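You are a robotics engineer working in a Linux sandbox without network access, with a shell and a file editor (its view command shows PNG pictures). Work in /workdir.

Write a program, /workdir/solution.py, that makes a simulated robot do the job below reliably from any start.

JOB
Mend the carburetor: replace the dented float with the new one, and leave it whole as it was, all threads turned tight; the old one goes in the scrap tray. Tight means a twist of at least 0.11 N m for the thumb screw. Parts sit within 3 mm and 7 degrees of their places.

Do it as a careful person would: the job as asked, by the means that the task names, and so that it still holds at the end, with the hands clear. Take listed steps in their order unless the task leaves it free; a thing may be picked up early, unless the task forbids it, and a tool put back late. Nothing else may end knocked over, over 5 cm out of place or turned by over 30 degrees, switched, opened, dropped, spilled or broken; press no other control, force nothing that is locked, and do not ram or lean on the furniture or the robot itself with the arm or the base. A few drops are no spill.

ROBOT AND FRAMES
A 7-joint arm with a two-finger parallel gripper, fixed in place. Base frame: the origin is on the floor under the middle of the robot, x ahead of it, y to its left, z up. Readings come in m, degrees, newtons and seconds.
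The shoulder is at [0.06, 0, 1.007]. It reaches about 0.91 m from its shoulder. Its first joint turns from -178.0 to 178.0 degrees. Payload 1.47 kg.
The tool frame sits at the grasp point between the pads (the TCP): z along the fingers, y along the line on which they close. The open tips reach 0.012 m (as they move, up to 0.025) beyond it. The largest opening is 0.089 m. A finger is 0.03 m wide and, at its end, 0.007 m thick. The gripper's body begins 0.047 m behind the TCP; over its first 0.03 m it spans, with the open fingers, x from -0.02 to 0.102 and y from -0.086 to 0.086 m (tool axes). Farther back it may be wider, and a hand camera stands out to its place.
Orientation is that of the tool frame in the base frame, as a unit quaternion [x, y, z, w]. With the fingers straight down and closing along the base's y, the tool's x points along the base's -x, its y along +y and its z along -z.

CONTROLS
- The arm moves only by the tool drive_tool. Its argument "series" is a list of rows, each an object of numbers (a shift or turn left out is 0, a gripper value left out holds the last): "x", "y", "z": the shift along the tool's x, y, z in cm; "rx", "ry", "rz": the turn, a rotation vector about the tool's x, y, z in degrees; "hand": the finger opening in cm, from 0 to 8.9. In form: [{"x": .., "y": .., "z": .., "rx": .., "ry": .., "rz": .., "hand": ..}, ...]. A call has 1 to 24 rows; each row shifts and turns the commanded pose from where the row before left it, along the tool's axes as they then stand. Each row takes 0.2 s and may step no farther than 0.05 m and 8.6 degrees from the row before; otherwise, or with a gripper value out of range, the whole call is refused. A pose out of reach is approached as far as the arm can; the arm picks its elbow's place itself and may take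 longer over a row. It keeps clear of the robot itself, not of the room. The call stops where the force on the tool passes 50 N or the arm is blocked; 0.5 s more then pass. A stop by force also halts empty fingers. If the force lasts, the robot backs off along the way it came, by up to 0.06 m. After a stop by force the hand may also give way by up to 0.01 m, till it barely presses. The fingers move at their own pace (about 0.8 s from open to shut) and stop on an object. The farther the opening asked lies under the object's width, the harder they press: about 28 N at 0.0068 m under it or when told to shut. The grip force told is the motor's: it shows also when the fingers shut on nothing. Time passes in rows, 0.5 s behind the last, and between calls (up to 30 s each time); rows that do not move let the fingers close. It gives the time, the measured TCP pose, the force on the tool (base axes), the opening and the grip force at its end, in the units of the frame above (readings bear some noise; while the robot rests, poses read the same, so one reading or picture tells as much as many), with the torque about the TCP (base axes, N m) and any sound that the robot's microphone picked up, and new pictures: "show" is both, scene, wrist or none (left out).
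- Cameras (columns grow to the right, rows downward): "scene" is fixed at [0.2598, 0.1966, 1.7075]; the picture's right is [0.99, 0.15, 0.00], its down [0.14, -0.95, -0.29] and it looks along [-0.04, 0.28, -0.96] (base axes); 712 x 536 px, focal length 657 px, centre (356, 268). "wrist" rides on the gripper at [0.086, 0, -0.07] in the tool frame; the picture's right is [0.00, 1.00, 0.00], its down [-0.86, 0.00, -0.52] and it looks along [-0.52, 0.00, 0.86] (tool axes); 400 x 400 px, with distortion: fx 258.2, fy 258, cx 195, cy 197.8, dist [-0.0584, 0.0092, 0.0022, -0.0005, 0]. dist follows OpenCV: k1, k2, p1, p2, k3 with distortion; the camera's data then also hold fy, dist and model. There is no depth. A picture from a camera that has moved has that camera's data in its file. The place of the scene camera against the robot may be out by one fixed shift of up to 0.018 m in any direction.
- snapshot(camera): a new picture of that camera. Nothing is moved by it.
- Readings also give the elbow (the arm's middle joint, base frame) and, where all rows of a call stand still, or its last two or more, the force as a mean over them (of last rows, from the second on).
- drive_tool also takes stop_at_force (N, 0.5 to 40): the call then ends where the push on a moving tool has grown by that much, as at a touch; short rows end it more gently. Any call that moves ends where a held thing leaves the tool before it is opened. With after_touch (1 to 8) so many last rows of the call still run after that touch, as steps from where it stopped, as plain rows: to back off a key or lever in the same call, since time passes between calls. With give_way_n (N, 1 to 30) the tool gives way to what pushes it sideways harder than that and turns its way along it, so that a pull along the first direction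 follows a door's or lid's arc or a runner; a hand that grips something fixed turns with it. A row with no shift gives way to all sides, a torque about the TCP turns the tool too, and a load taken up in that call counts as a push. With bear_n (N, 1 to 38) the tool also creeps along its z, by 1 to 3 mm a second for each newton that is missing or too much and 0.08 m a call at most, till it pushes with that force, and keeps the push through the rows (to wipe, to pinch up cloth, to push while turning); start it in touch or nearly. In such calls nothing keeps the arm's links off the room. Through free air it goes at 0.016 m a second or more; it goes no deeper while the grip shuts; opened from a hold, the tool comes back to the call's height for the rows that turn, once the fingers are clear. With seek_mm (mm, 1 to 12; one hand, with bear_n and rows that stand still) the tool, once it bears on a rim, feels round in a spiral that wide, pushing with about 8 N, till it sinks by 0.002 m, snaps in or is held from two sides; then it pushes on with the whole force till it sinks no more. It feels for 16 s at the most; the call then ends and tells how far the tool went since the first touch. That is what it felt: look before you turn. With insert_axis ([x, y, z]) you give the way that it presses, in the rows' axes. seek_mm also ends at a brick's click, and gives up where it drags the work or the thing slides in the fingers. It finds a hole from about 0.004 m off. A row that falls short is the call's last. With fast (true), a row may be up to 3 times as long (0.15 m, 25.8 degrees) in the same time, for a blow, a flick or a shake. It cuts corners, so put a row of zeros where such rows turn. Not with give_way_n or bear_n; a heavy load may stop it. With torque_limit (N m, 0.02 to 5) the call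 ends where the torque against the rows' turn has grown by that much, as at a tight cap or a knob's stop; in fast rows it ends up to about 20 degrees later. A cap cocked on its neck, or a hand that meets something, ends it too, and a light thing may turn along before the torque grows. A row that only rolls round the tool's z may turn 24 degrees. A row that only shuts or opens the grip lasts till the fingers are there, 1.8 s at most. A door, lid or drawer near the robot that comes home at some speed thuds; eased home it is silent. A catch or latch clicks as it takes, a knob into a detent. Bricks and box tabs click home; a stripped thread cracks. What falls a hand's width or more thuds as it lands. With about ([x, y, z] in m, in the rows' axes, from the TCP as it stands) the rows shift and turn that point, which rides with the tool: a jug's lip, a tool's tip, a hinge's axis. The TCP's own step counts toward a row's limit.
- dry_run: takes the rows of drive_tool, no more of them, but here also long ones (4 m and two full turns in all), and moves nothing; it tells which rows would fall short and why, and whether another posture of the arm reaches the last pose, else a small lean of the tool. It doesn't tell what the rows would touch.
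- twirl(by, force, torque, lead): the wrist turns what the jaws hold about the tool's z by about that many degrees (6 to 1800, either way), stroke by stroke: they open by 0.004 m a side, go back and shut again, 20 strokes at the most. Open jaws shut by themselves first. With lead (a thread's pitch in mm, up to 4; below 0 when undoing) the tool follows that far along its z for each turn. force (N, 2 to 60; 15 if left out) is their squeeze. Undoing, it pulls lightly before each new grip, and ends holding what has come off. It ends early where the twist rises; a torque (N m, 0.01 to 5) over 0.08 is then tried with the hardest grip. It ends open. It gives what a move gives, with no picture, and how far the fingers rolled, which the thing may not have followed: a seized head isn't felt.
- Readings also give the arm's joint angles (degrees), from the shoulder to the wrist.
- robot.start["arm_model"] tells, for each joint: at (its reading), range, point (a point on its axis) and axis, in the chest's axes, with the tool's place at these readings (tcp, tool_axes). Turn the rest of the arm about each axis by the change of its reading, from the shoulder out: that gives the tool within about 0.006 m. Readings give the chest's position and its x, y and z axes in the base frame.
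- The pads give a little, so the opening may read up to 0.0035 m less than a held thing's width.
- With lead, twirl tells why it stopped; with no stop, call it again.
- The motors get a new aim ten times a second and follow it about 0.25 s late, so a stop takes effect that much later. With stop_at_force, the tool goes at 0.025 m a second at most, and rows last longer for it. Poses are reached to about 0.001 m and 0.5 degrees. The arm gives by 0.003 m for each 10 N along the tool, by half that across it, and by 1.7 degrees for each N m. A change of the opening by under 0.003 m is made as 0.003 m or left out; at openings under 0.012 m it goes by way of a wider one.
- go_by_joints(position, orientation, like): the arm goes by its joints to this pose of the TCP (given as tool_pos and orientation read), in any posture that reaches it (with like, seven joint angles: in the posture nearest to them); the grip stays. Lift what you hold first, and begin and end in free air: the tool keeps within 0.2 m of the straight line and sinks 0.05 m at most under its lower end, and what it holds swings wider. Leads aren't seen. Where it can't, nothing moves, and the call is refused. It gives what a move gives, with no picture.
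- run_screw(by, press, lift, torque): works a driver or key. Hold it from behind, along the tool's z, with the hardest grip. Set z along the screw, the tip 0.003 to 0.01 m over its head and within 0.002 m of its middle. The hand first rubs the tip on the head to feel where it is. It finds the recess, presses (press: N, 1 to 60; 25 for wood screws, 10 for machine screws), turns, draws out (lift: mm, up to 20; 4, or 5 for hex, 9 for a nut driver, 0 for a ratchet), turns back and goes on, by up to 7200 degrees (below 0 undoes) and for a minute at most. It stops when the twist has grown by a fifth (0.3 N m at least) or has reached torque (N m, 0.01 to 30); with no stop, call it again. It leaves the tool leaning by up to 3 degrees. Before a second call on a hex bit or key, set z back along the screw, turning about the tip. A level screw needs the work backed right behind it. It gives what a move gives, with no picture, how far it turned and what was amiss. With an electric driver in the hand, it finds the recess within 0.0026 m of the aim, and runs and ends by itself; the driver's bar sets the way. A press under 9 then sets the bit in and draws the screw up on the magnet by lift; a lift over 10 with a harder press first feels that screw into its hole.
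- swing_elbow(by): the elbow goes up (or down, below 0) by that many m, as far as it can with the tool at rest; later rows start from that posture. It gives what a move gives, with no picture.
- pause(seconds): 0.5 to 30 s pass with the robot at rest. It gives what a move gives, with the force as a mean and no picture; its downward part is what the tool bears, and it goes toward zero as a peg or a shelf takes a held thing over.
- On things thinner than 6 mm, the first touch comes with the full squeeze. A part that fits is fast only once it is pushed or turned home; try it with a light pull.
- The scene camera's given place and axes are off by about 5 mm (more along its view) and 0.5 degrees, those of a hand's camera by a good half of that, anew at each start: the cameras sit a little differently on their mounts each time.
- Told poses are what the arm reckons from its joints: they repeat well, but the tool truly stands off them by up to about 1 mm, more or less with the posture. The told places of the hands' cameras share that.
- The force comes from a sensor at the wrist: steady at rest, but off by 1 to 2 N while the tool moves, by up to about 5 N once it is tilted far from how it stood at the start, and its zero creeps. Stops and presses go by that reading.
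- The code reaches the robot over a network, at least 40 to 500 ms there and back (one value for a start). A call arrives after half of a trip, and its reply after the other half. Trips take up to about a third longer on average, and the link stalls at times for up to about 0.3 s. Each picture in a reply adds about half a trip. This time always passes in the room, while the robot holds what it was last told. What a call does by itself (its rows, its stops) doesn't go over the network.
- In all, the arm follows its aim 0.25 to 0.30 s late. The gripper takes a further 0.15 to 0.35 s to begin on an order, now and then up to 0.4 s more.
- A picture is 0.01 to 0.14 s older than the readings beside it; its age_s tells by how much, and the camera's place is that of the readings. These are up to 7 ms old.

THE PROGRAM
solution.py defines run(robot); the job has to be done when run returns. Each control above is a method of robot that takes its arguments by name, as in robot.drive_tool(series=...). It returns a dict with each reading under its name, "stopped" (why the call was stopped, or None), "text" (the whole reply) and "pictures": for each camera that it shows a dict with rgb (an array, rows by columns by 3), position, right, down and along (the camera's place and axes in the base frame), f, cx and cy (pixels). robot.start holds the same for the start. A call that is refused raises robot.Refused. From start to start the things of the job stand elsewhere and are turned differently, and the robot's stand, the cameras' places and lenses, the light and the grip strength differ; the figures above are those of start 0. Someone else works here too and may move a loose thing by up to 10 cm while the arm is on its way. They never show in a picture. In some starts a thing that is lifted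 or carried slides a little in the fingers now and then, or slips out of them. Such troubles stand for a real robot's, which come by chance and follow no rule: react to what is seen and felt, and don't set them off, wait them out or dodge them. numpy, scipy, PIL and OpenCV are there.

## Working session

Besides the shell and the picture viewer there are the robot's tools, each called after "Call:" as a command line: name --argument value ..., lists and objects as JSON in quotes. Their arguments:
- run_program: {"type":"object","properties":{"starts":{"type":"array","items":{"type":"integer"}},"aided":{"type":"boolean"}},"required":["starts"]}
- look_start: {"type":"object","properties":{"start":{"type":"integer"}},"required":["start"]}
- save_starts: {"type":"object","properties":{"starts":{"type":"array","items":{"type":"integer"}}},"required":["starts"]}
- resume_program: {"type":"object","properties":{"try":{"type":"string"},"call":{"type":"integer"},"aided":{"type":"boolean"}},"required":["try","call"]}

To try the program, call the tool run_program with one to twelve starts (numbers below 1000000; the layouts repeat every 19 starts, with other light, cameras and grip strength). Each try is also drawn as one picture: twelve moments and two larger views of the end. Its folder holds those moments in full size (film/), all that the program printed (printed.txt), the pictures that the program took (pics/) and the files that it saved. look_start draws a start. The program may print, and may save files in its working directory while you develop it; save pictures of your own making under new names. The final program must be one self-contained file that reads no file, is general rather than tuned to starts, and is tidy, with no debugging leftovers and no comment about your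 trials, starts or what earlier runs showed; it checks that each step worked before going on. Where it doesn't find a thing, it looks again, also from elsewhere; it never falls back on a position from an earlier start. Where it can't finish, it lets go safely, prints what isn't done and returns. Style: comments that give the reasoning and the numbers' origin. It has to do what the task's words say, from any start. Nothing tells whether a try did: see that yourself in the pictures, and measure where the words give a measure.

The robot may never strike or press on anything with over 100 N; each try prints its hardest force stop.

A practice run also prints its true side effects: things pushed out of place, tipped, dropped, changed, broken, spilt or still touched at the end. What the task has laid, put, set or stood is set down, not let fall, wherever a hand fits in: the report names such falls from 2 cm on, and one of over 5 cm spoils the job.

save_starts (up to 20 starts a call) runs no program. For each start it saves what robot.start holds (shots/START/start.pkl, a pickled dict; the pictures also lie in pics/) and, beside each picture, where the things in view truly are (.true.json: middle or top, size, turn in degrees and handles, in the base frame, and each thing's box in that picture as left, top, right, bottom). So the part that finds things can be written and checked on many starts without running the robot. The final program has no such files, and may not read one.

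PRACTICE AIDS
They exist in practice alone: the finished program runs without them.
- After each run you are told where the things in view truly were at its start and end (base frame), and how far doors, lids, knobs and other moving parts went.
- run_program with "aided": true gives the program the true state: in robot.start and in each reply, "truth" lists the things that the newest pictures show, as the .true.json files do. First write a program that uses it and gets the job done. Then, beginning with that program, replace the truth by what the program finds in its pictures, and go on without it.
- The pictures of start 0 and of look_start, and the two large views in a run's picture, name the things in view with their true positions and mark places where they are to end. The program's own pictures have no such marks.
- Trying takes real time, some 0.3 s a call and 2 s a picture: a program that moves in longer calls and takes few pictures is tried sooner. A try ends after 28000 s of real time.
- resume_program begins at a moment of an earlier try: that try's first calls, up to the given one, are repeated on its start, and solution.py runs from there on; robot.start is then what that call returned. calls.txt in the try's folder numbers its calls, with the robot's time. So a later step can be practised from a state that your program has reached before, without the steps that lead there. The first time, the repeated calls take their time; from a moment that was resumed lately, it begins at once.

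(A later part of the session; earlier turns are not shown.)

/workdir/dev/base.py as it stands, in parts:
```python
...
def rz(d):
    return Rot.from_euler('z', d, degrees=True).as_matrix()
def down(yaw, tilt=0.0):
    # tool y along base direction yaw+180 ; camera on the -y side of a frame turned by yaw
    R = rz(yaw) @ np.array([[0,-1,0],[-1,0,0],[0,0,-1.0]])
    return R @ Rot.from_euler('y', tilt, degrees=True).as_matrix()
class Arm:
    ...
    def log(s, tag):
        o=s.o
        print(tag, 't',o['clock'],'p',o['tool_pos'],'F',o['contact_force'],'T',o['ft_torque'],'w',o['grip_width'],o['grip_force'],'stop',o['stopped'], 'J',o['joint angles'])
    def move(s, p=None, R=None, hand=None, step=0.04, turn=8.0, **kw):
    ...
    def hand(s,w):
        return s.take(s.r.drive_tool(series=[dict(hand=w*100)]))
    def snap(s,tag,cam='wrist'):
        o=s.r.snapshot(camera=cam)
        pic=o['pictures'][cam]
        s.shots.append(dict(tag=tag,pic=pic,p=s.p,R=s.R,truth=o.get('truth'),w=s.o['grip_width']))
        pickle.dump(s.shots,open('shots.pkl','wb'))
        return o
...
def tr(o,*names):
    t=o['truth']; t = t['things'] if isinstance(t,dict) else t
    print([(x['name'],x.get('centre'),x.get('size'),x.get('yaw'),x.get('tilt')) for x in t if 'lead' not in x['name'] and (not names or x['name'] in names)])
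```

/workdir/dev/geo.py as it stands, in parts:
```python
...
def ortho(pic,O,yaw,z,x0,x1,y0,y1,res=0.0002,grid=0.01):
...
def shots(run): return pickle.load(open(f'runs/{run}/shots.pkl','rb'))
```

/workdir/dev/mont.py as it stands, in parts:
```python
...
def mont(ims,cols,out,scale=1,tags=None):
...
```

View /workdir/v/m.png

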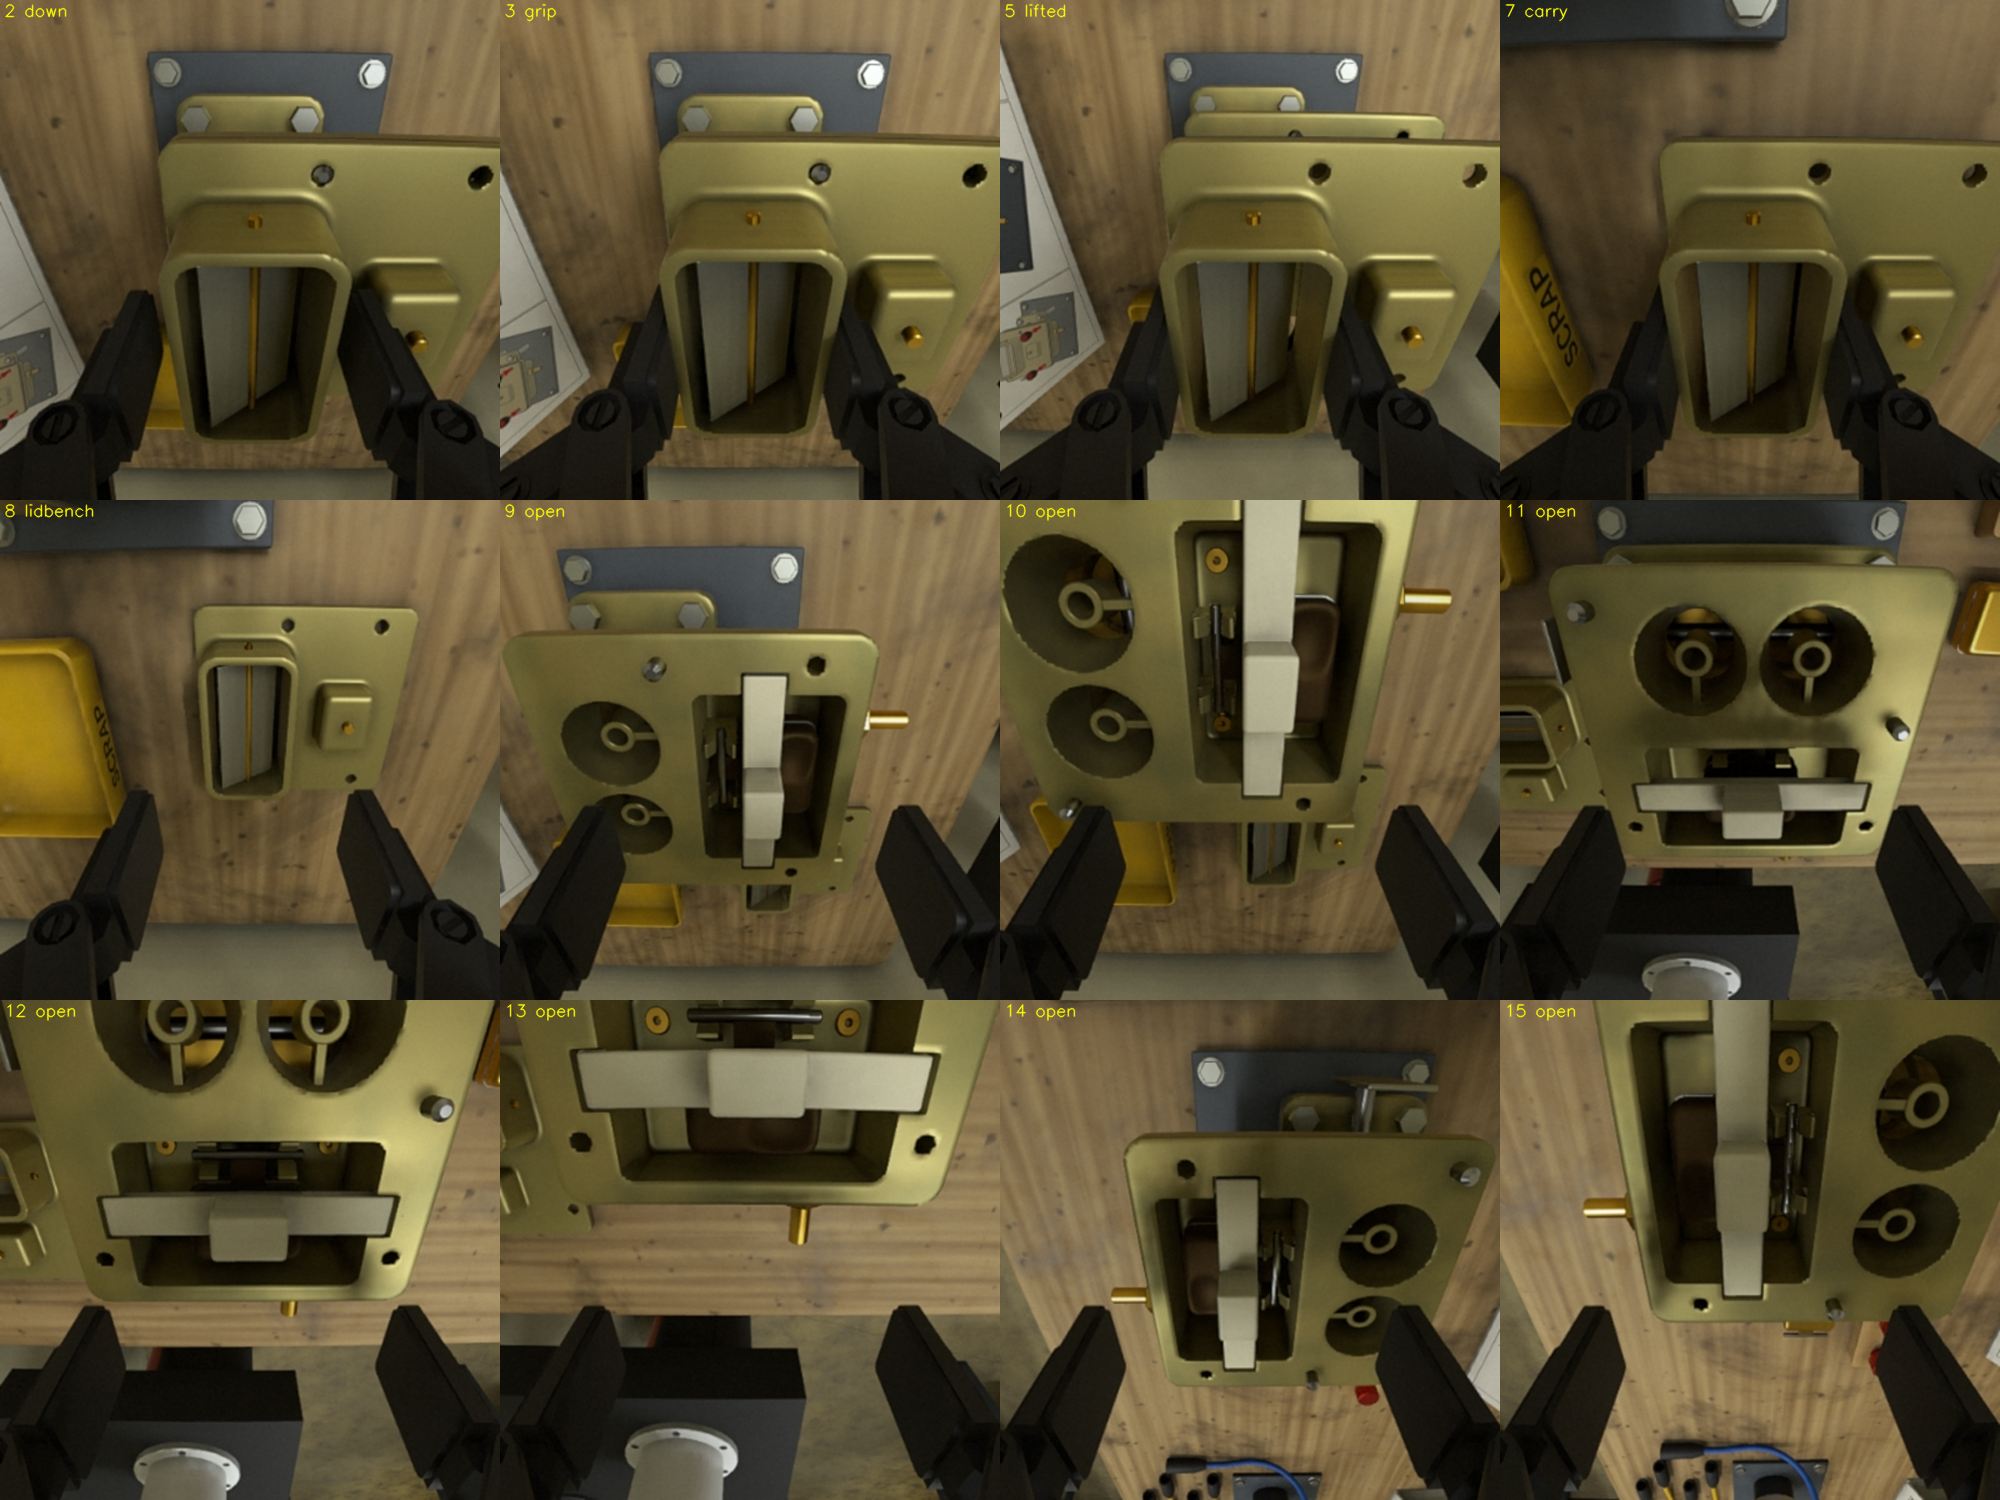

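```bash
cd /workdir; cat dev/base.py > solution.py; cat >> solution.py <<'EOF'
def run(robot):
    a=Arm(robot)
    yaw=-90; O=np.array([0.466,-0.07,0.0])
    W=lambda x,y,z: O+rz(yaw)@np.array([x,y,z])
    F=down(yaw+180)
    a.move(W(0,-0.024,0.89),F,hand=0.036); a.hand(0.036)
    a.move(W(0,-0.024,0.872)); a.move(W(0,-0.024,0.850),step=0.0015,stop_at_force=3); a.log('bar')
    a.move(W(0,-0.024,0.863)); a.hand(0); a.log('grip'); a.snap('grip')
    a.move(a.p+[0,0,0.012],step=0.004); a.log('l'); tr(a.snap('lifted'),'bowl baffle')
    a.move(W(0,-0.024,0.90)); a.snap('lifted')
    a.move(W(0.17,-0.08,0.90)); a.snap('carry'); a.move(W(0.17,-0.08,0.765)); a.move(W(0.17,-0.08,0.74),step=0.0015,stop_at_force=3); a.log('set')
    a.hand(0.036); a.move(W(0.17,-0.11,0.79)); tr(a.snap('bafbench'),'bowl baffle')
    a.move(W(0.17,-0.08,0.80),down(yaw+270)); a.snap('bafbench')
    a.move(W(0.17,-0.08,0.90),F,hand=0.089)
    a.move(W(0,-0.09,0.865)); tr(a.snap('bowl'),'dented float')
    a.move(W(0,-0.05,0.865)); a.snap('bowl')
    a.move(W(0.05,-0.025,0.865),down(yaw+270)); a.snap('bowl')
    a.move(W(0,-0.031,0.88),F,hand=0.054); a.hand(0.054)
    a.move(W(0,-0.031,0.865)); a.move(W(0,-0.031,0.832),step=0.0015,stop_at_force=3); a.log('in'); a.snap('in')
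    a.hand(0); a.log('grip'); tr(a.snap('grip'),'dented float')
    a.move(a.p+[0,0,0.045],step=0.004); a.log('l'); tr(a.snap('lifted'),'dented float')
    a.move(W(0,-0.031,0.90)); a.move(W(-0.192,0.097,0.90)); a.snap('tray'); a.move(W(-0.192,0.097,0.775))
    a.move(W(-0.192,0.097,0.74),step=0.0015,stop_at_force=3); a.log('set')
    a.hand(0.054); a.move(W(-0.192,0.097,0.83)); tr(a.snap('intray'),'dented float')
    a.move(W(-0.192,0.097,0.90),hand=0.089)
    a.move(W(0,-0.09,0.90)); a.move(W(0,-0.09,0.865)); a.snap('empty')
    a.move(W(0,-0.05,0.865)); a.snap('empty')
    a.move(W(0.05,-0.025,0.865),down(yaw+270)); a.snap('empty')
    a.move(W(0.0,-0.015,0.865),down(yaw+270)); a.snap('empty')
    a.move(W(0,-0.0,0.865),down(yaw+340)); a.snap('empty')
    a.move(W(0,-0.02,0.90),F)
EOF
```

```text
(no output)
```

Call:
resume_program --try "runs/006_start1" --call 136 --aided true

```text
start 1: the program crashed; ended at 575 s after 35 calls; force stops 0; side effects: none; picture: runs/007_start1/film.png
truly, at the start (base frame, m): new float middle [0.496, -0.225, 0.73], turned 178.0 degrees; air horn middle [0.466, -0.07, 0.854], turned -90.0 degrees; thumb screw middle [0.426, -0.02, 0.843], turned -90.0 degrees; thumb screw middle [0.426, -0.12, 0.843], turned -90.0 degrees; scrap top [0.563, 0.122, 0.724], turned -90.0 degrees; screw block middle [0.56, -0.24, 0.729], turned -90.0 degrees; scrap tray middle [0.563, 0.122, 0.734], turned -90.0 degrees; leaflet middle [0.765, -0.072, 0.853], turned -87.0 degrees
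truly, at the end (base frame, m): new float middle [0.496, -0.225, 0.73], turned 178.0 degrees; bowl baffle middle [0.385, -0.24, 0.731], turned -90.0 degrees; air horn middle [0.395, 0.101, 0.739], turned -90.0 degrees; thumb screw middle [0.559, -0.217, 0.74], turned -93.0 degrees; thumb screw middle [0.56, -0.261, 0.74], turned 88.0 degrees; dented float middle [0.439, -0.074, 0.816], turned -90.0 degrees; scrap top [0.563, 0.122, 0.724], turned -90.0 degrees; screw block middle [0.56, -0.24, 0.729], turned -90.0 degrees; scrap tray middle [0.563, 0.122, 0.734], turned -90.0 degrees; leaflet middle [0.765, -0.072, 0.853], turned -87.0 degrees; lead boot middle [0.368, -0.445, 0.729], turned -91.0 degrees; coil lead middle [0.492, -0.474, 0.816]
ce on the tool changed by as much as was asked; the commanded pose now lies on the row's line, as far along as the tool got J [-1.3, -6.1, -9.2, 143.2, -0.9, 42.6, -9.7]
grip t 539.7 p [0.4427, -0.0699, 0.863] F [-0.1, -0.4, 0.3] T [0.06, -0.01, 0.0] w 0.0221 28.2 stop None J [-1.3, -6.5, -9.2, 142.8, -1.0, 43.4, -9.7]
l t 541.2 p [0.4423, -0.0697, 0.875] F [0.3, -0.3, 0.1] T [0.05, 0.05, -0.01] w 0.0221 27.5 stop None J [-1.4, -8.0, -9.1, 142.0, -1.3, 45.6, -9.4]
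[('bowl baffle', [0.442, -0.07, 0.852], [0.093, 0.014, 0.021], -90.0, 0)]
set t 548.9 p [0.3861, -0.2402, 0.7538] F [0.2, -0.3, 0.1] T [0.05, 0.03, 0.0] w 0.0221 28.1 stop stopped in row 10: the force on the tool changed by as much as was asked; the commanded pose now lies on the row's line, as far along as the tool got J [-13.9, 14.0, -20.9, 142.5, 12.3, 24.8, -45.4]
[('bowl baffle', [0.385, -0.24, 0.731], [0.093, 0.014, 0.021], -90.0, 0)]
[('dented float', [0.439, -0.07, 0.816], [0.042, 0.041, 0.021], -90.0, 0)]
in t 572.2 p [0.4353, -0.0709, 0.8492] F [-0.1, -0.1, 1.5] T [0.04, 0.03, 0.02] w 0.054 0.4 stop stopped in row 14: the force on the tool changed by as much as was asked; the commanded pose now lies on the row's line, as far along as the tool got J [-7.0, -5.7, -3.7, 144.7, -0.6, 41.1, -10.7]
grip t 573.7 p [0.4351, -0.0703, 0.8512] F [0.6, 0.3, 4.9] T [0.05, 0.02, 0.0] w 0.0 22.1 stop None J [-7.0, -6.1, -3.7, 144.7, -0.7, 41.3, -10.6]
[('dented float', [0.44, -0.074, 0.816], [0.042, 0.041, 0.021], -89.0, 0)]
STOP t 574.8 p [0.4345, -0.0704, 0.8606] F [0.4, -0.2, 0.6] T [0.03, 0.07, -0.01] w 0.0 19.4 stop stopped in row 4: the held thing left the tool; the commanded pose is now the measured one J [-7.0, -7.4, -3.6, 144.3, -0.8, 43.1, -10.4]
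Traceback (most recent call last):
  File "solution.py", line 76, in run
    a.move(a.p+[0,0,0.045],step=0.004); a.log('l'); tr(a.snap('lifted'),'dented float')
    ~~~~~~^^^^^^^^^^^^^^^^^^^^^^^^^^^^
  File "solution.py", line 31, in move
    if o['stopped'] and 'stop_at_force' not in kw: s.log('STOP'); raise RuntimeError(o['stopped'])
                                                                  ^^^^^^^^^^^^^^^^^^^^^^^^^^^^^^^^
RuntimeError: stopped in row 4: the held thing left the tool; the commanded pose is now the measured one
```

```bash
cd /workdir; sed -n 160,172p runs/007_start1/calls.txt | tr '\n' ';';  python3 -c "
import sys; sys.path.insert(0,'dev')
from geo import *; from mont import mont
S=shots('007_start1'); O=(0.466,-0.07)
print([(i,s['tag']) for i,s in enumerate(S)])
A=[cv2.resize(S[i]['pic']['rgb'],(500,500),interpolation=cv2.INTER_CUBIC) for i in (0,2,4,6,7,8,9,10)]
mont(A,4,'v/m.png',1)
mont([ortho(S[i]['pic'],O,-90,z,-.06,.06,-.065,.015,0.00018) for i,z in ((6,.8385),(6,.830),(7,.8385),(7,.830),(8,.8385),(8,.830))],2,'v/m2.png',1,['6 8385','6 830','7 8385','7 830','8 8385','8 830'])
"
```

```text
160 561.0 s drive_tool;161 561.0 s snapshot;162 564.1 s drive_tool;163 564.1 s snapshot;164 567.2 s drive_tool;165 568.0 s drive_tool;166 568.8 s drive_tool;167 572.2 s drive_tool;168 572.3 s snapshot;169 573.7 s drive_tool;170 573.8 s snapshot;171 574.8 s drive_tool;[(0, 'grip'), (1, 'lifted'), (2, 'lifted'), (3, 'carry'), (4, 'bafbench'), (5, 'bafbench'), (6, 'bowl'), (7, 'bowl'), (8, 'bowl'), (9, 'in'), (10, 'grip')]
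```

View /workdir/v/m.png

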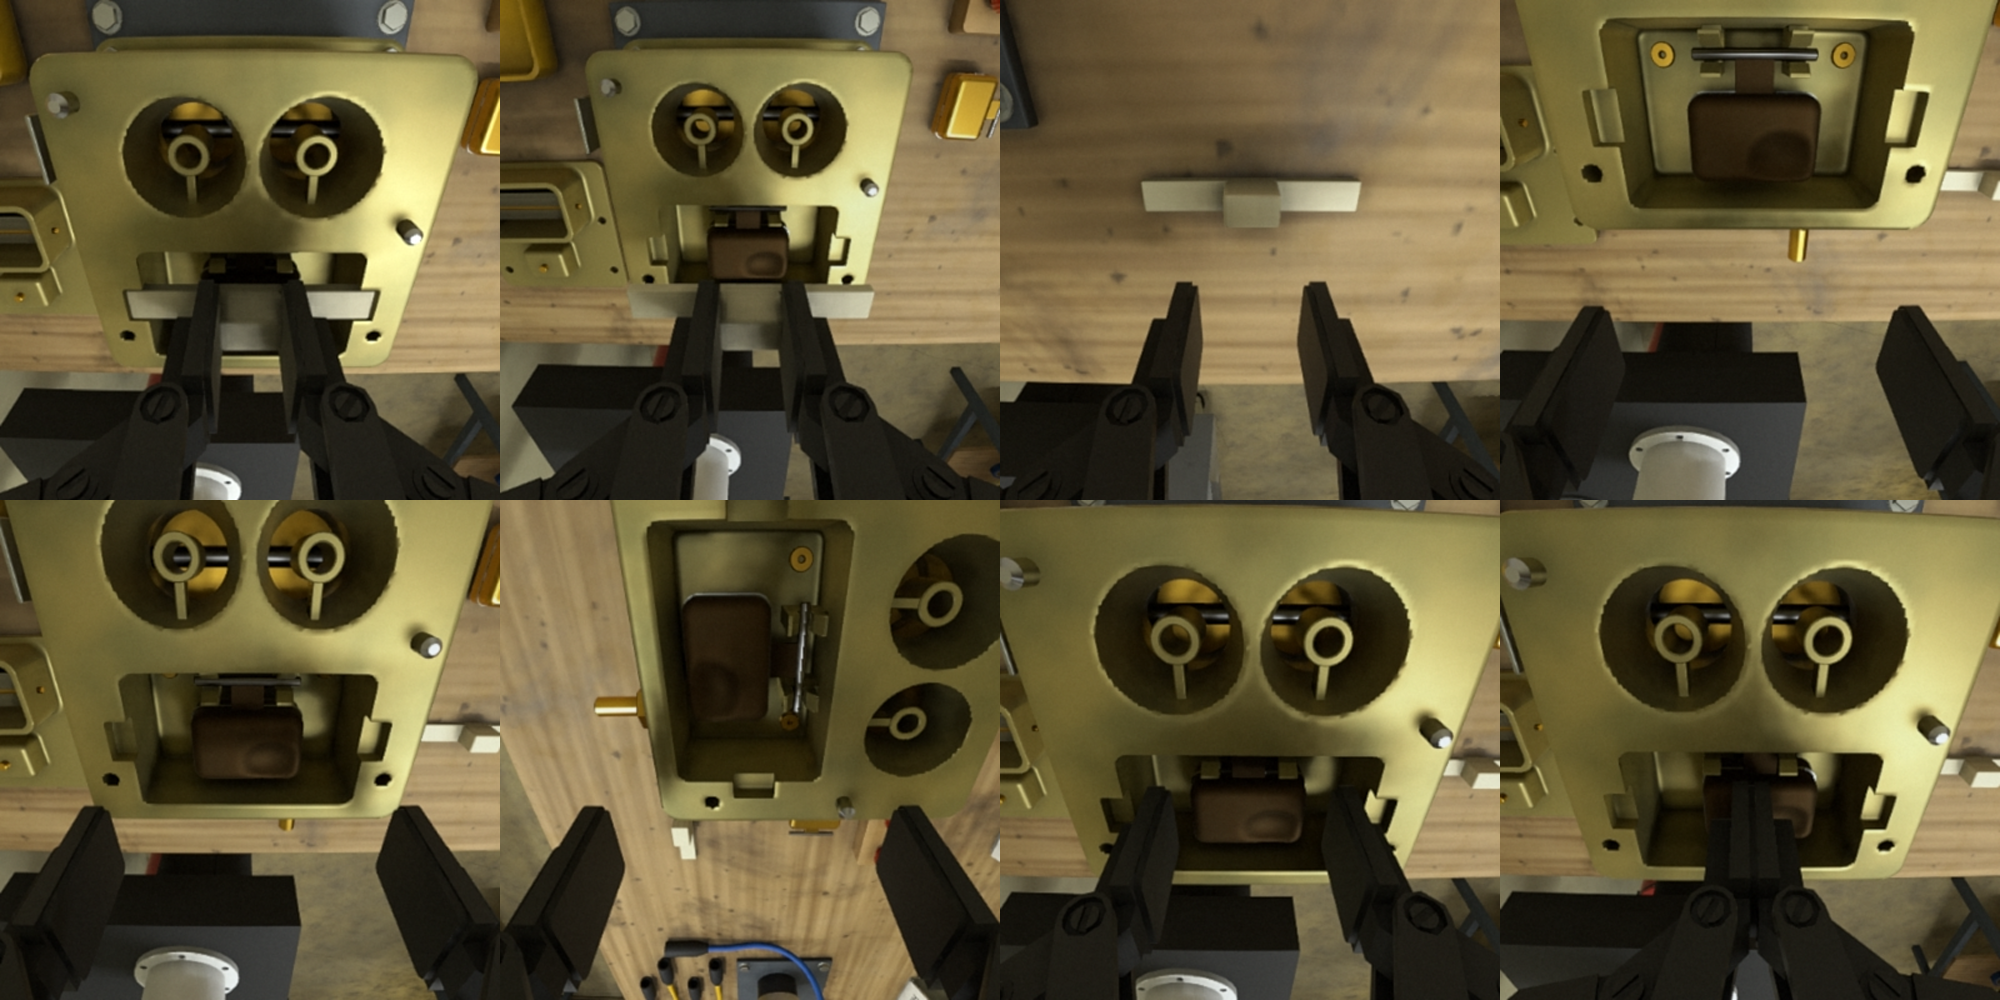

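View /workdir/v/m2.png

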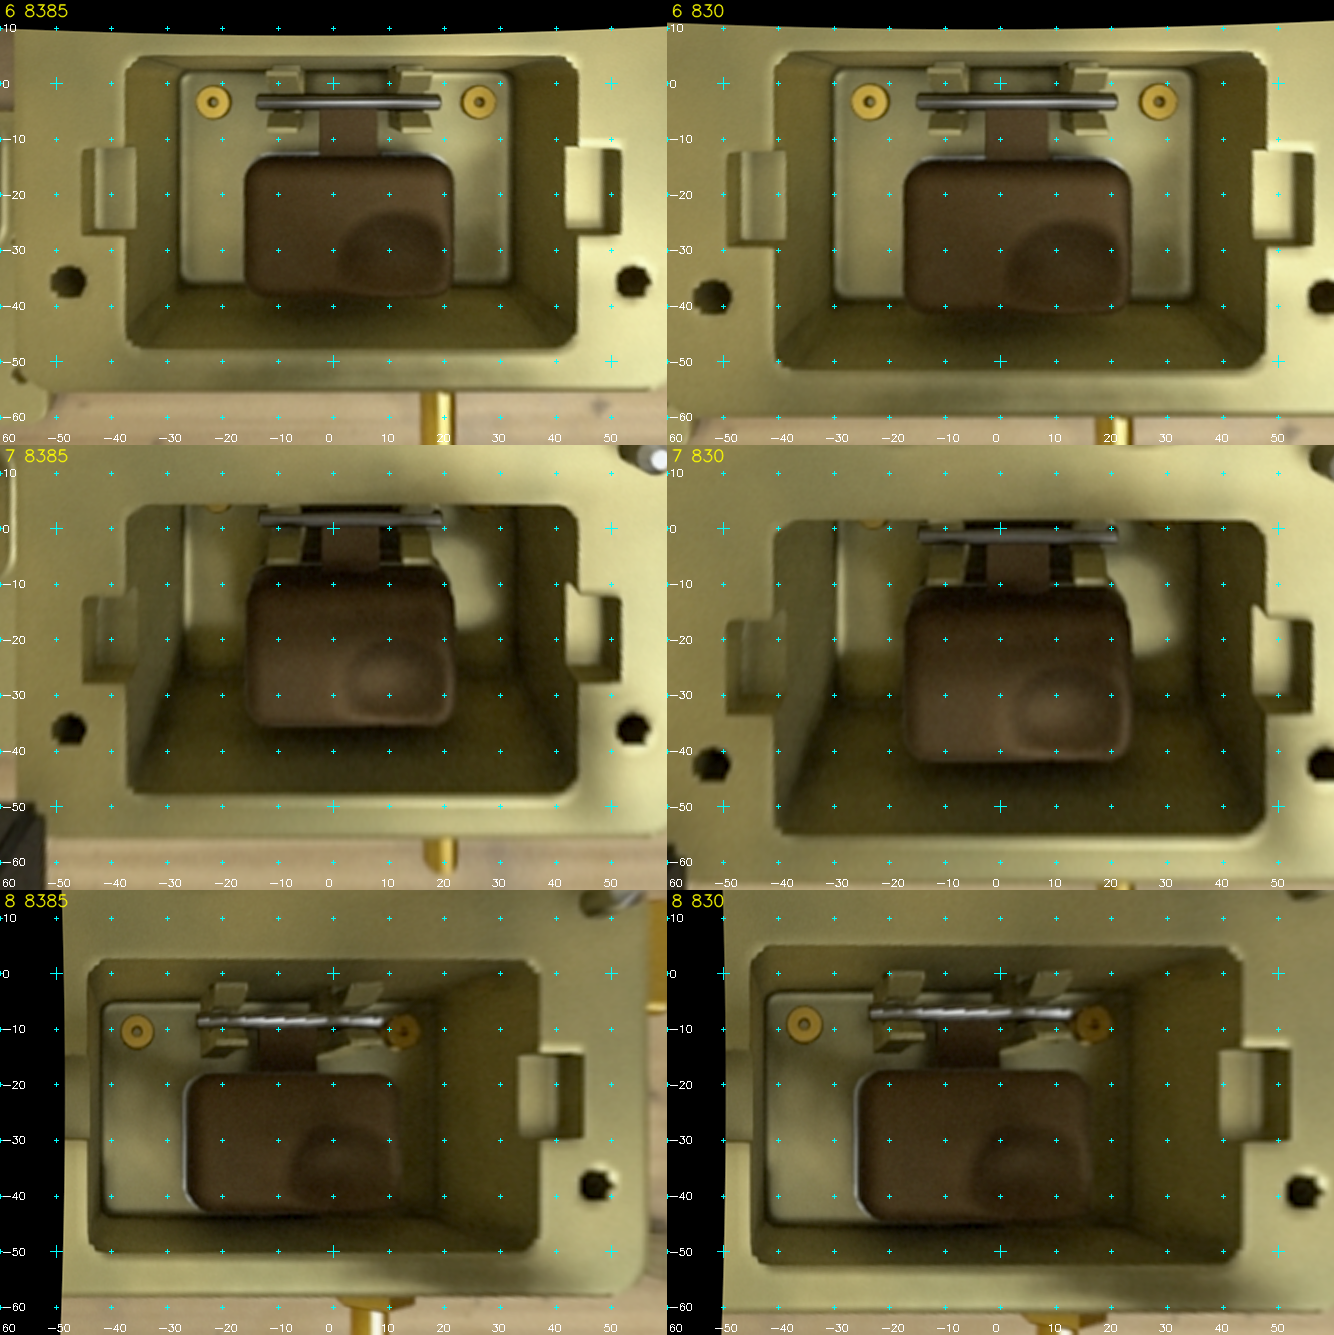

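```bash
cd /workdir; cat dev/base.py > solution.py; cat >> solution.py <<'EOF'
def run(robot):
    a=Arm(robot)
    yaw=-90; O=np.array([0.466,-0.07,0.0])
    W=lambda x,y,z: O+rz(yaw)@np.array([x,y,z])
    F=down(yaw+180)
    for w,x,y in ((0.054,0,-0.031),(0.054,0.002,-0.031),(0.054,-0.002,-0.031),(0.054,0,-0.026),(0.054,0,-0.035),(0.050,0,-0.031),(0.047,0,-0.031)):
        a.move(W(x,y,0.868),F,hand=w); a.hand(w);a.move(W(x,y,0.862))
        a.move(W(x,y,0.828),step=0.0015,stop_at_force=3); print(w,x,y,a.p,a.o['contact_force'],a.o['ft_torque'],a.o['grip_width'])
    a.move(a.p+[0,0,0.002]); a.snap('in')
    a.hand(0); a.log('grip'); tr(a.snap('grip'),'dented float')
    a.move(a.p+[0,0,0.045],step=0.004); a.log('l'); tr(a.snap('lifted'),'dented float')
    a.move(W(0,-0.031,0.90)); a.move(W(-0.192,0.097,0.90)); a.snap('tray'); a.move(W(-0.192,0.097,0.775))
    a.move(W(-0.192,0.097,0.74),step=0.0015,stop_at_force=3); a.log('set')
    a.hand(0.054); a.move(W(-0.192,0.097,0.83)); tr(a.snap('intray'),'dented float')
    a.move(W(-0.192,0.097,0.90),hand=0.089)
    a.move(W(0,-0.09,0.90)); a.move(W(0,-0.09,0.865)); a.snap('empty')
    a.move(W(0,-0.05,0.865)); a.snap('empty')
    a.move(W(0.05,-0.025,0.865),down(yaw+270)); a.snap('empty')
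    a.move(W(0.0,-0.015,0.865),down(yaw+270)); a.snap('empty')
    a.move(W(0,-0.0,0.865),down(yaw+330)); a.snap('empty')
    a.move(W(0,-0.02,0.90),F)
EOF
```

```text
(no output)
```

Call:
resume_program --try "runs/007_start1" --call 165 --aided true

```text
start 1: the program ran to its end; ended at 646 s after 55 calls; force stops 0; side effects: none; picture: runs/008_start1/film.png
truly, at the start (base frame, m): new float middle [0.496, -0.225, 0.73], turned 178.0 degrees; air horn middle [0.466, -0.07, 0.854], turned -90.0 degrees; thumb screw middle [0.426, -0.02, 0.843], turned -90.0 degrees; thumb screw middle [0.426, -0.12, 0.843], turned -90.0 degrees; scrap top [0.563, 0.122, 0.724], turned -90.0 degrees; screw block middle [0.56, -0.24, 0.729], turned -90.0 degrees; scrap tray middle [0.563, 0.122, 0.734], turned -90.0 degrees; leaflet middle [0.765, -0.072, 0.853], turned -87.0 degrees
truly, at the end (base frame, m): new float middle [0.496, -0.225, 0.73], turned 178.0 degrees; bowl baffle middle [0.385, -0.24, 0.731], turned -90.0 degrees; air horn middle [0.395, 0.101, 0.739], turned -90.0 degrees; thumb screw middle [0.559, -0.217, 0.74], turned -93.0 degrees; thumb screw middle [0.56, -0.261, 0.74], turned 88.0 degrees; dented float middle [0.568, 0.121, 0.734], turned -90.0 degrees; scrap top [0.563, 0.122, 0.724], turned -90.0 degrees; screw block middle [0.56, -0.24, 0.729], turned -90.0 degrees; scrap tray middle [0.563, 0.122, 0.734], turned -90.0 degrees; leaflet middle [0.765, -0.072, 0.853], turned -87.0 degrees; coil lead middle [0.492, -0.474, 0.816]; lead boot middle [0.368, -0.445, 0.729], turned -91.0 degrees
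0.054 0 -0.031 [ 0.4348 -0.0696  0.8492] [-0.3, 0.0, 1.3] [0.01, 0.03, 0.01] 0.054
0.054 0.002 -0.031 [ 0.4357 -0.0727  0.8489] [0.0, -0.1, 1.1] [0.02, 0.04, -0.01] 0.054
0.054 -0.002 -0.031 [ 0.4357 -0.0679  0.8493] [-0.2, 0.2, 1.4] [-0.02, 0.01, 0.01] 0.054
0.054 0 -0.026 [ 0.4401 -0.0704  0.8473] [0.5, 0.0, 1.0] [0.01, -0.01, 0.02] 0.054
0.054 0 -0.035 [ 0.4315 -0.07    0.8491] [0.0, -0.5, 1.2] [0.08, 0.04, 0.01] 0.054
0.05 0 -0.031 [ 0.4357 -0.0702  0.8276] [0.2, -0.5, 0.9] [0.08, 0.03, 0.0] 0.0499
0.047 0 -0.031 [ 0.4348 -0.0698  0.828 ] [0.2, 0.1, 0.7] [-0.02, 0.04, 0.0] 0.0468
grip t 614.3 p [0.435, -0.0701, 0.8302] F [0.4, -0.2, 0.5] T [0.03, 0.07, 0.0] w 0.042 27.8 stop None J [-6.7, -3.2, -3.9, 145.9, -0.4, 37.3, -10.6]
[('dented float', [0.439, -0.07, 0.817], [0.042, 0.041, 0.021], -90.0, 0)]
l t 617.4 p [0.4343, -0.0694, 0.8754] F [-0.2, -0.3, 0.2] T [0.05, -0.02, 0.0] w 0.042 27.6 stop None J [-6.7, -9.3, -3.8, 143.3, -0.9, 45.9, -10.1]
[('dented float', [0.439, -0.069, 0.862], [0.042, 0.041, 0.021], -90.0, 0)]
set t 627.3 p [0.5635, 0.1211, 0.7482] F [0.5, -0.5, 0.7] T [0.09, 0.07, 0.01] w 0.042 28.1 stop stopped in row 21: the force on the tool changed by as much as was asked; the commanded pose now lies on the row's line, as far along as the tool got J [7.1, 29.2, 6.4, 117.4, -5.7, 33.6, 17.2]
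[('dented float', [0.568, 0.121, 0.734], [0.042, 0.041, 0.021], -90.0, 0)]
```

```bash
cd /workdir; python3 -c "
import pickle,numpy as np
from scipy.spatial.transform import Rotation as Rot
np.set_printoptions(precision=4,suppress=True)
for i in range(0,19,3):
    d=pickle.load(open(f'shots/{i}/start.pkl','rb'));w=d['pictures']['wrist'];R=Rot.from_quat(d['orientation']).as_matrix()
    print(i,R.T@(w['position']-d['tool_pos']),R.T@w['along'],w['f'],w['fy'],w['cx'],w['cy'],w['dist'],w['rgb'].shape)
"
cat > dev/ba.py <<'EOF'
import sys; sys.path.insert(0,'dev')
from geo import *
from scipy.optimize import least_squares
import itertools
def corrected(pic,c):
    A=np.stack([pic['right'],pic['down'],pic['along']],1); u,_,vt=np.linalg.svd(A); A=u@vt
    B=A@Rot.from_rotvec(c[3:6]).as_matrix(); q=dict(pic); q['position']=pic['position']+A@c[:3]
    q['right'],q['down'],q['along']=B.T
    return q
def rays(pic,uv):
    K=np.array([[pic['f'],0,pic['cx']],[0,pic['fy'],pic['cy']],[0,0,1]])
    n=cv2.undistortPoints(uv.reshape(-1,1,2).astype(float),K,np.array(pic['dist'])).reshape(-1,2)
    return np.c_[n,np.ones(len(n))]
if __name__=='__main__':
    S=[s for r in ('002','003','004','006','007','008') for s in shots(r+'_start1')]
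    sift=cv2.SIFT_create(contrastThreshold=0.015,enable_precise_upscale=True)
    F=[]
    for s in S:
        g=cv2.cvtColor(s['pic']['rgb'],cv2.COLOR_RGB2GRAY)
        m=(cv2.erode((g>35).astype(np.uint8),np.ones((11,11)))*255)
        k,d=sift.detectAndCompute(g,m); F.append((rays(s['pic'],np.array([p.pt for p in k])),d))
    A=[np.stack([s['pic'][k] for k in('right','down','along')],1) for s in S]; P=[s['pic']['position'] for s in S]
    M=[]
    for i,j in itertools.combinations(range(len(S)),2):
        if np.linalg.norm(P[i]-P[j])<0.03 or np.linalg.norm(P[i]-P[j])>0.3: continue
        ms=[m for m,n in cv2.BFMatcher().knnMatch(F[i][1],F[j][1],k=2) if m.distance<0.7*n.distance]
        if len(ms)<8: continue
        for m in ms: M.append((i,j,*F[i][0][m.queryIdx],*F[j][0][m.trainIdx]))
    M=np.array(M); print(len(M)); A=np.array(A);P=np.array(P)
    def res(c,M,pts=False):
        i=M[:,0].astype(int);j=M[:,1].astype(int);Rc=Rot.from_rotvec(c[3:6]).as_matrix()
        sc=np.array([1+c[6],1+c[6],1]) if len(c)>6 else 1
        a=np.einsum('nij,nj->ni',A[i],(M[:,2:5]*sc)@Rc.T);b=np.einsum('nij,nj->ni',A[j],(M[:,5:8]*sc)@Rc.T)
        a/=np.linalg.norm(a,axis=1)[:,None];b/=np.linalg.norm(b,axis=1)[:,None]
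        p=P[i]+A[i]@c[:3];q=P[j]+A[j]@c[:3];d=q-p;ab=(a*b).sum(1)
        s=((d*a).sum(1)-ab*(d*b).sum(1))/(1-ab*ab);t=(ab*(d*a).sum(1)-(d*b).sum(1))/(1-ab*ab)
        X=(p+a*s[:,None]+q+b*t[:,None])/2
        if pts: return X,s,t,ab
        n=np.cross(a,b);n/=np.linalg.norm(n,axis=1)[:,None]
        return (d*n).sum(1)/np.hypot(s,t)*258
    X,s,t,ab=res(np.zeros(6),M,True); M=M[(s>0.05)&(t>0.05)&(s<0.5)&(ab<0.99)&(abs(res(np.zeros(6),M))<15)]; print(len(M))
    for n in (7,6):
        c=np.zeros(n)
        for fs in (2,0.7,0.4): c=least_squares(res,c,args=(M,),loss='cauchy',f_scale=fs,x_scale=0.001).x
        r=res(c,M); print(c[:3]*1000,np.degrees(c[3:6]),c[6:],np.median(abs(r)))
        X=res(c,M,True)[0][abs(r)<0.7]; z=X[:,2]; print('table',np.median(z[abs(z-0.72)<0.006]),(abs(z-0.72)<0.006).sum())
    np.save('dev/c1.npy',c)
EOF
python3 dev/ba.py
```

```text
0 [ 0.087  -0.001  -0.0693] [-0.517   0.0006  0.856 ] 258.2 258.0 195.0 197.8 [-0.0584  0.0092  0.0022 -0.0005  0.    ] (400, 400, 3)
3 [ 0.0858  0.0007 -0.0696] [-0.5192  0.0011  0.8547] 258.2 258.0 195.0 197.8 [-0.0584  0.0092  0.0022 -0.0005  0.    ] (400, 400, 3)
6 [ 0.0864  0.0009 -0.0696] [-0.5142 -0.0002  0.8578] 258.2 258.0 195.0 197.8 [-0.0584  0.0092  0.0022 -0.0005  0.    ] (400, 400, 3)
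9 [ 0.0859 -0.0008 -0.0695] [-0.5149  0.0002  0.8572] 258.2 258.0 195.0 197.8 [-0.0584  0.0092  0.0022 -0.0005  0.    ] (400, 400, 3)
12 [ 0.0858  0.0003 -0.0695] [-0.5174 -0.0006  0.8558] 258.2 258.0 195.0 197.8 [-0.0584  0.0092  0.0022 -0.0005  0.    ] (400, 400, 3)
15 [ 0.0857  0.0002 -0.0695] [-0.5148  0.0022  0.8573] 258.2 258.0 195.0 197.8 [-0.0584  0.0092  0.0022 -0.0005  0.    ] (400, 400, 3)
18 [ 0.0861  0.0006 -0.0699] [-0.5159 -0.0011  0.8566] 258.2 258.0 195.0 197.8 [-0.0584  0.0092  0.0022 -0.0005  0.    ] (400, 400, 3)
25599
10278
[-2.65613574  1.03636286  7.31337393] [-0.23085132  0.17057769  0.04426421] [-0.00076516] 0.21367532190073435
table 0.7194839474076699 6602
[-2.67337636  1.04221628  7.46158194] [-0.23238367  0.17465333  0.04264225] [] 0.21408777364469123
table 0.7195128505984458 6602
```

```bash
cd /workdir; python3 -c "
import sys; sys.path.insert(0,'dev')
from ba import *; from mont import mont
np.set_printoptions(precision=4,suppress=True)
c=np.load('dev/c1.npy'); O=(0.466,-0.07)
S=shots('008_start1');S6=shots('006_start1');S7=shots('007_start1')
for s in shots('002_start1')[:3]+S6[8:16:2]: print(s['R'].T@(s['pic']['position']-s['p']), s['R'].T@s['pic']['along'])
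print([(i,s['tag']) for i,s in enumerate(S)])
o=lambda s,z,b,r: ortho(corrected(s['pic'],c),O,-90,z,*b,r)
B=(-.065,.065,-.065,.065)
mont([o(S6[11],.835,B,.0002),o(S[8],.835,B,.0002),o(shots('004_start1')[13],.841,B,.0002),o(S[5],.835,B,.0002),o(S6[3],.873,B,.0002),o(S6[3],.841,B,.0002)],3,'v/m.png',1)
"
```

```text
[ 0.0865 -0.0009 -0.0696] [-0.5186 -0.0005  0.855 ]
[ 0.0867 -0.0007 -0.0699] [-0.5168  0.0003  0.856 ]
[ 0.0863 -0.0007 -0.0699] [-0.5171 -0.0021  0.856 ]
[ 0.0868 -0.0002 -0.0699] [-0.5165 -0.0011  0.8563]
[ 0.0866  0.0003 -0.0699] [-0.5154 -0.0005  0.8569]
[ 0.0861  0.0005 -0.0695] [-0.5169  0.0008  0.856 ]
[ 0.0851 -0.0007 -0.0698] [-0.5161  0.0006  0.8565]
[(0, 'in'), (1, 'grip'), (2, 'lifted'), (3, 'tray'), (4, 'intray'), (5, 'empty'), (6, 'empty'), (7, 'empty'), (8, 'empty'), (9, 'empty')]
```

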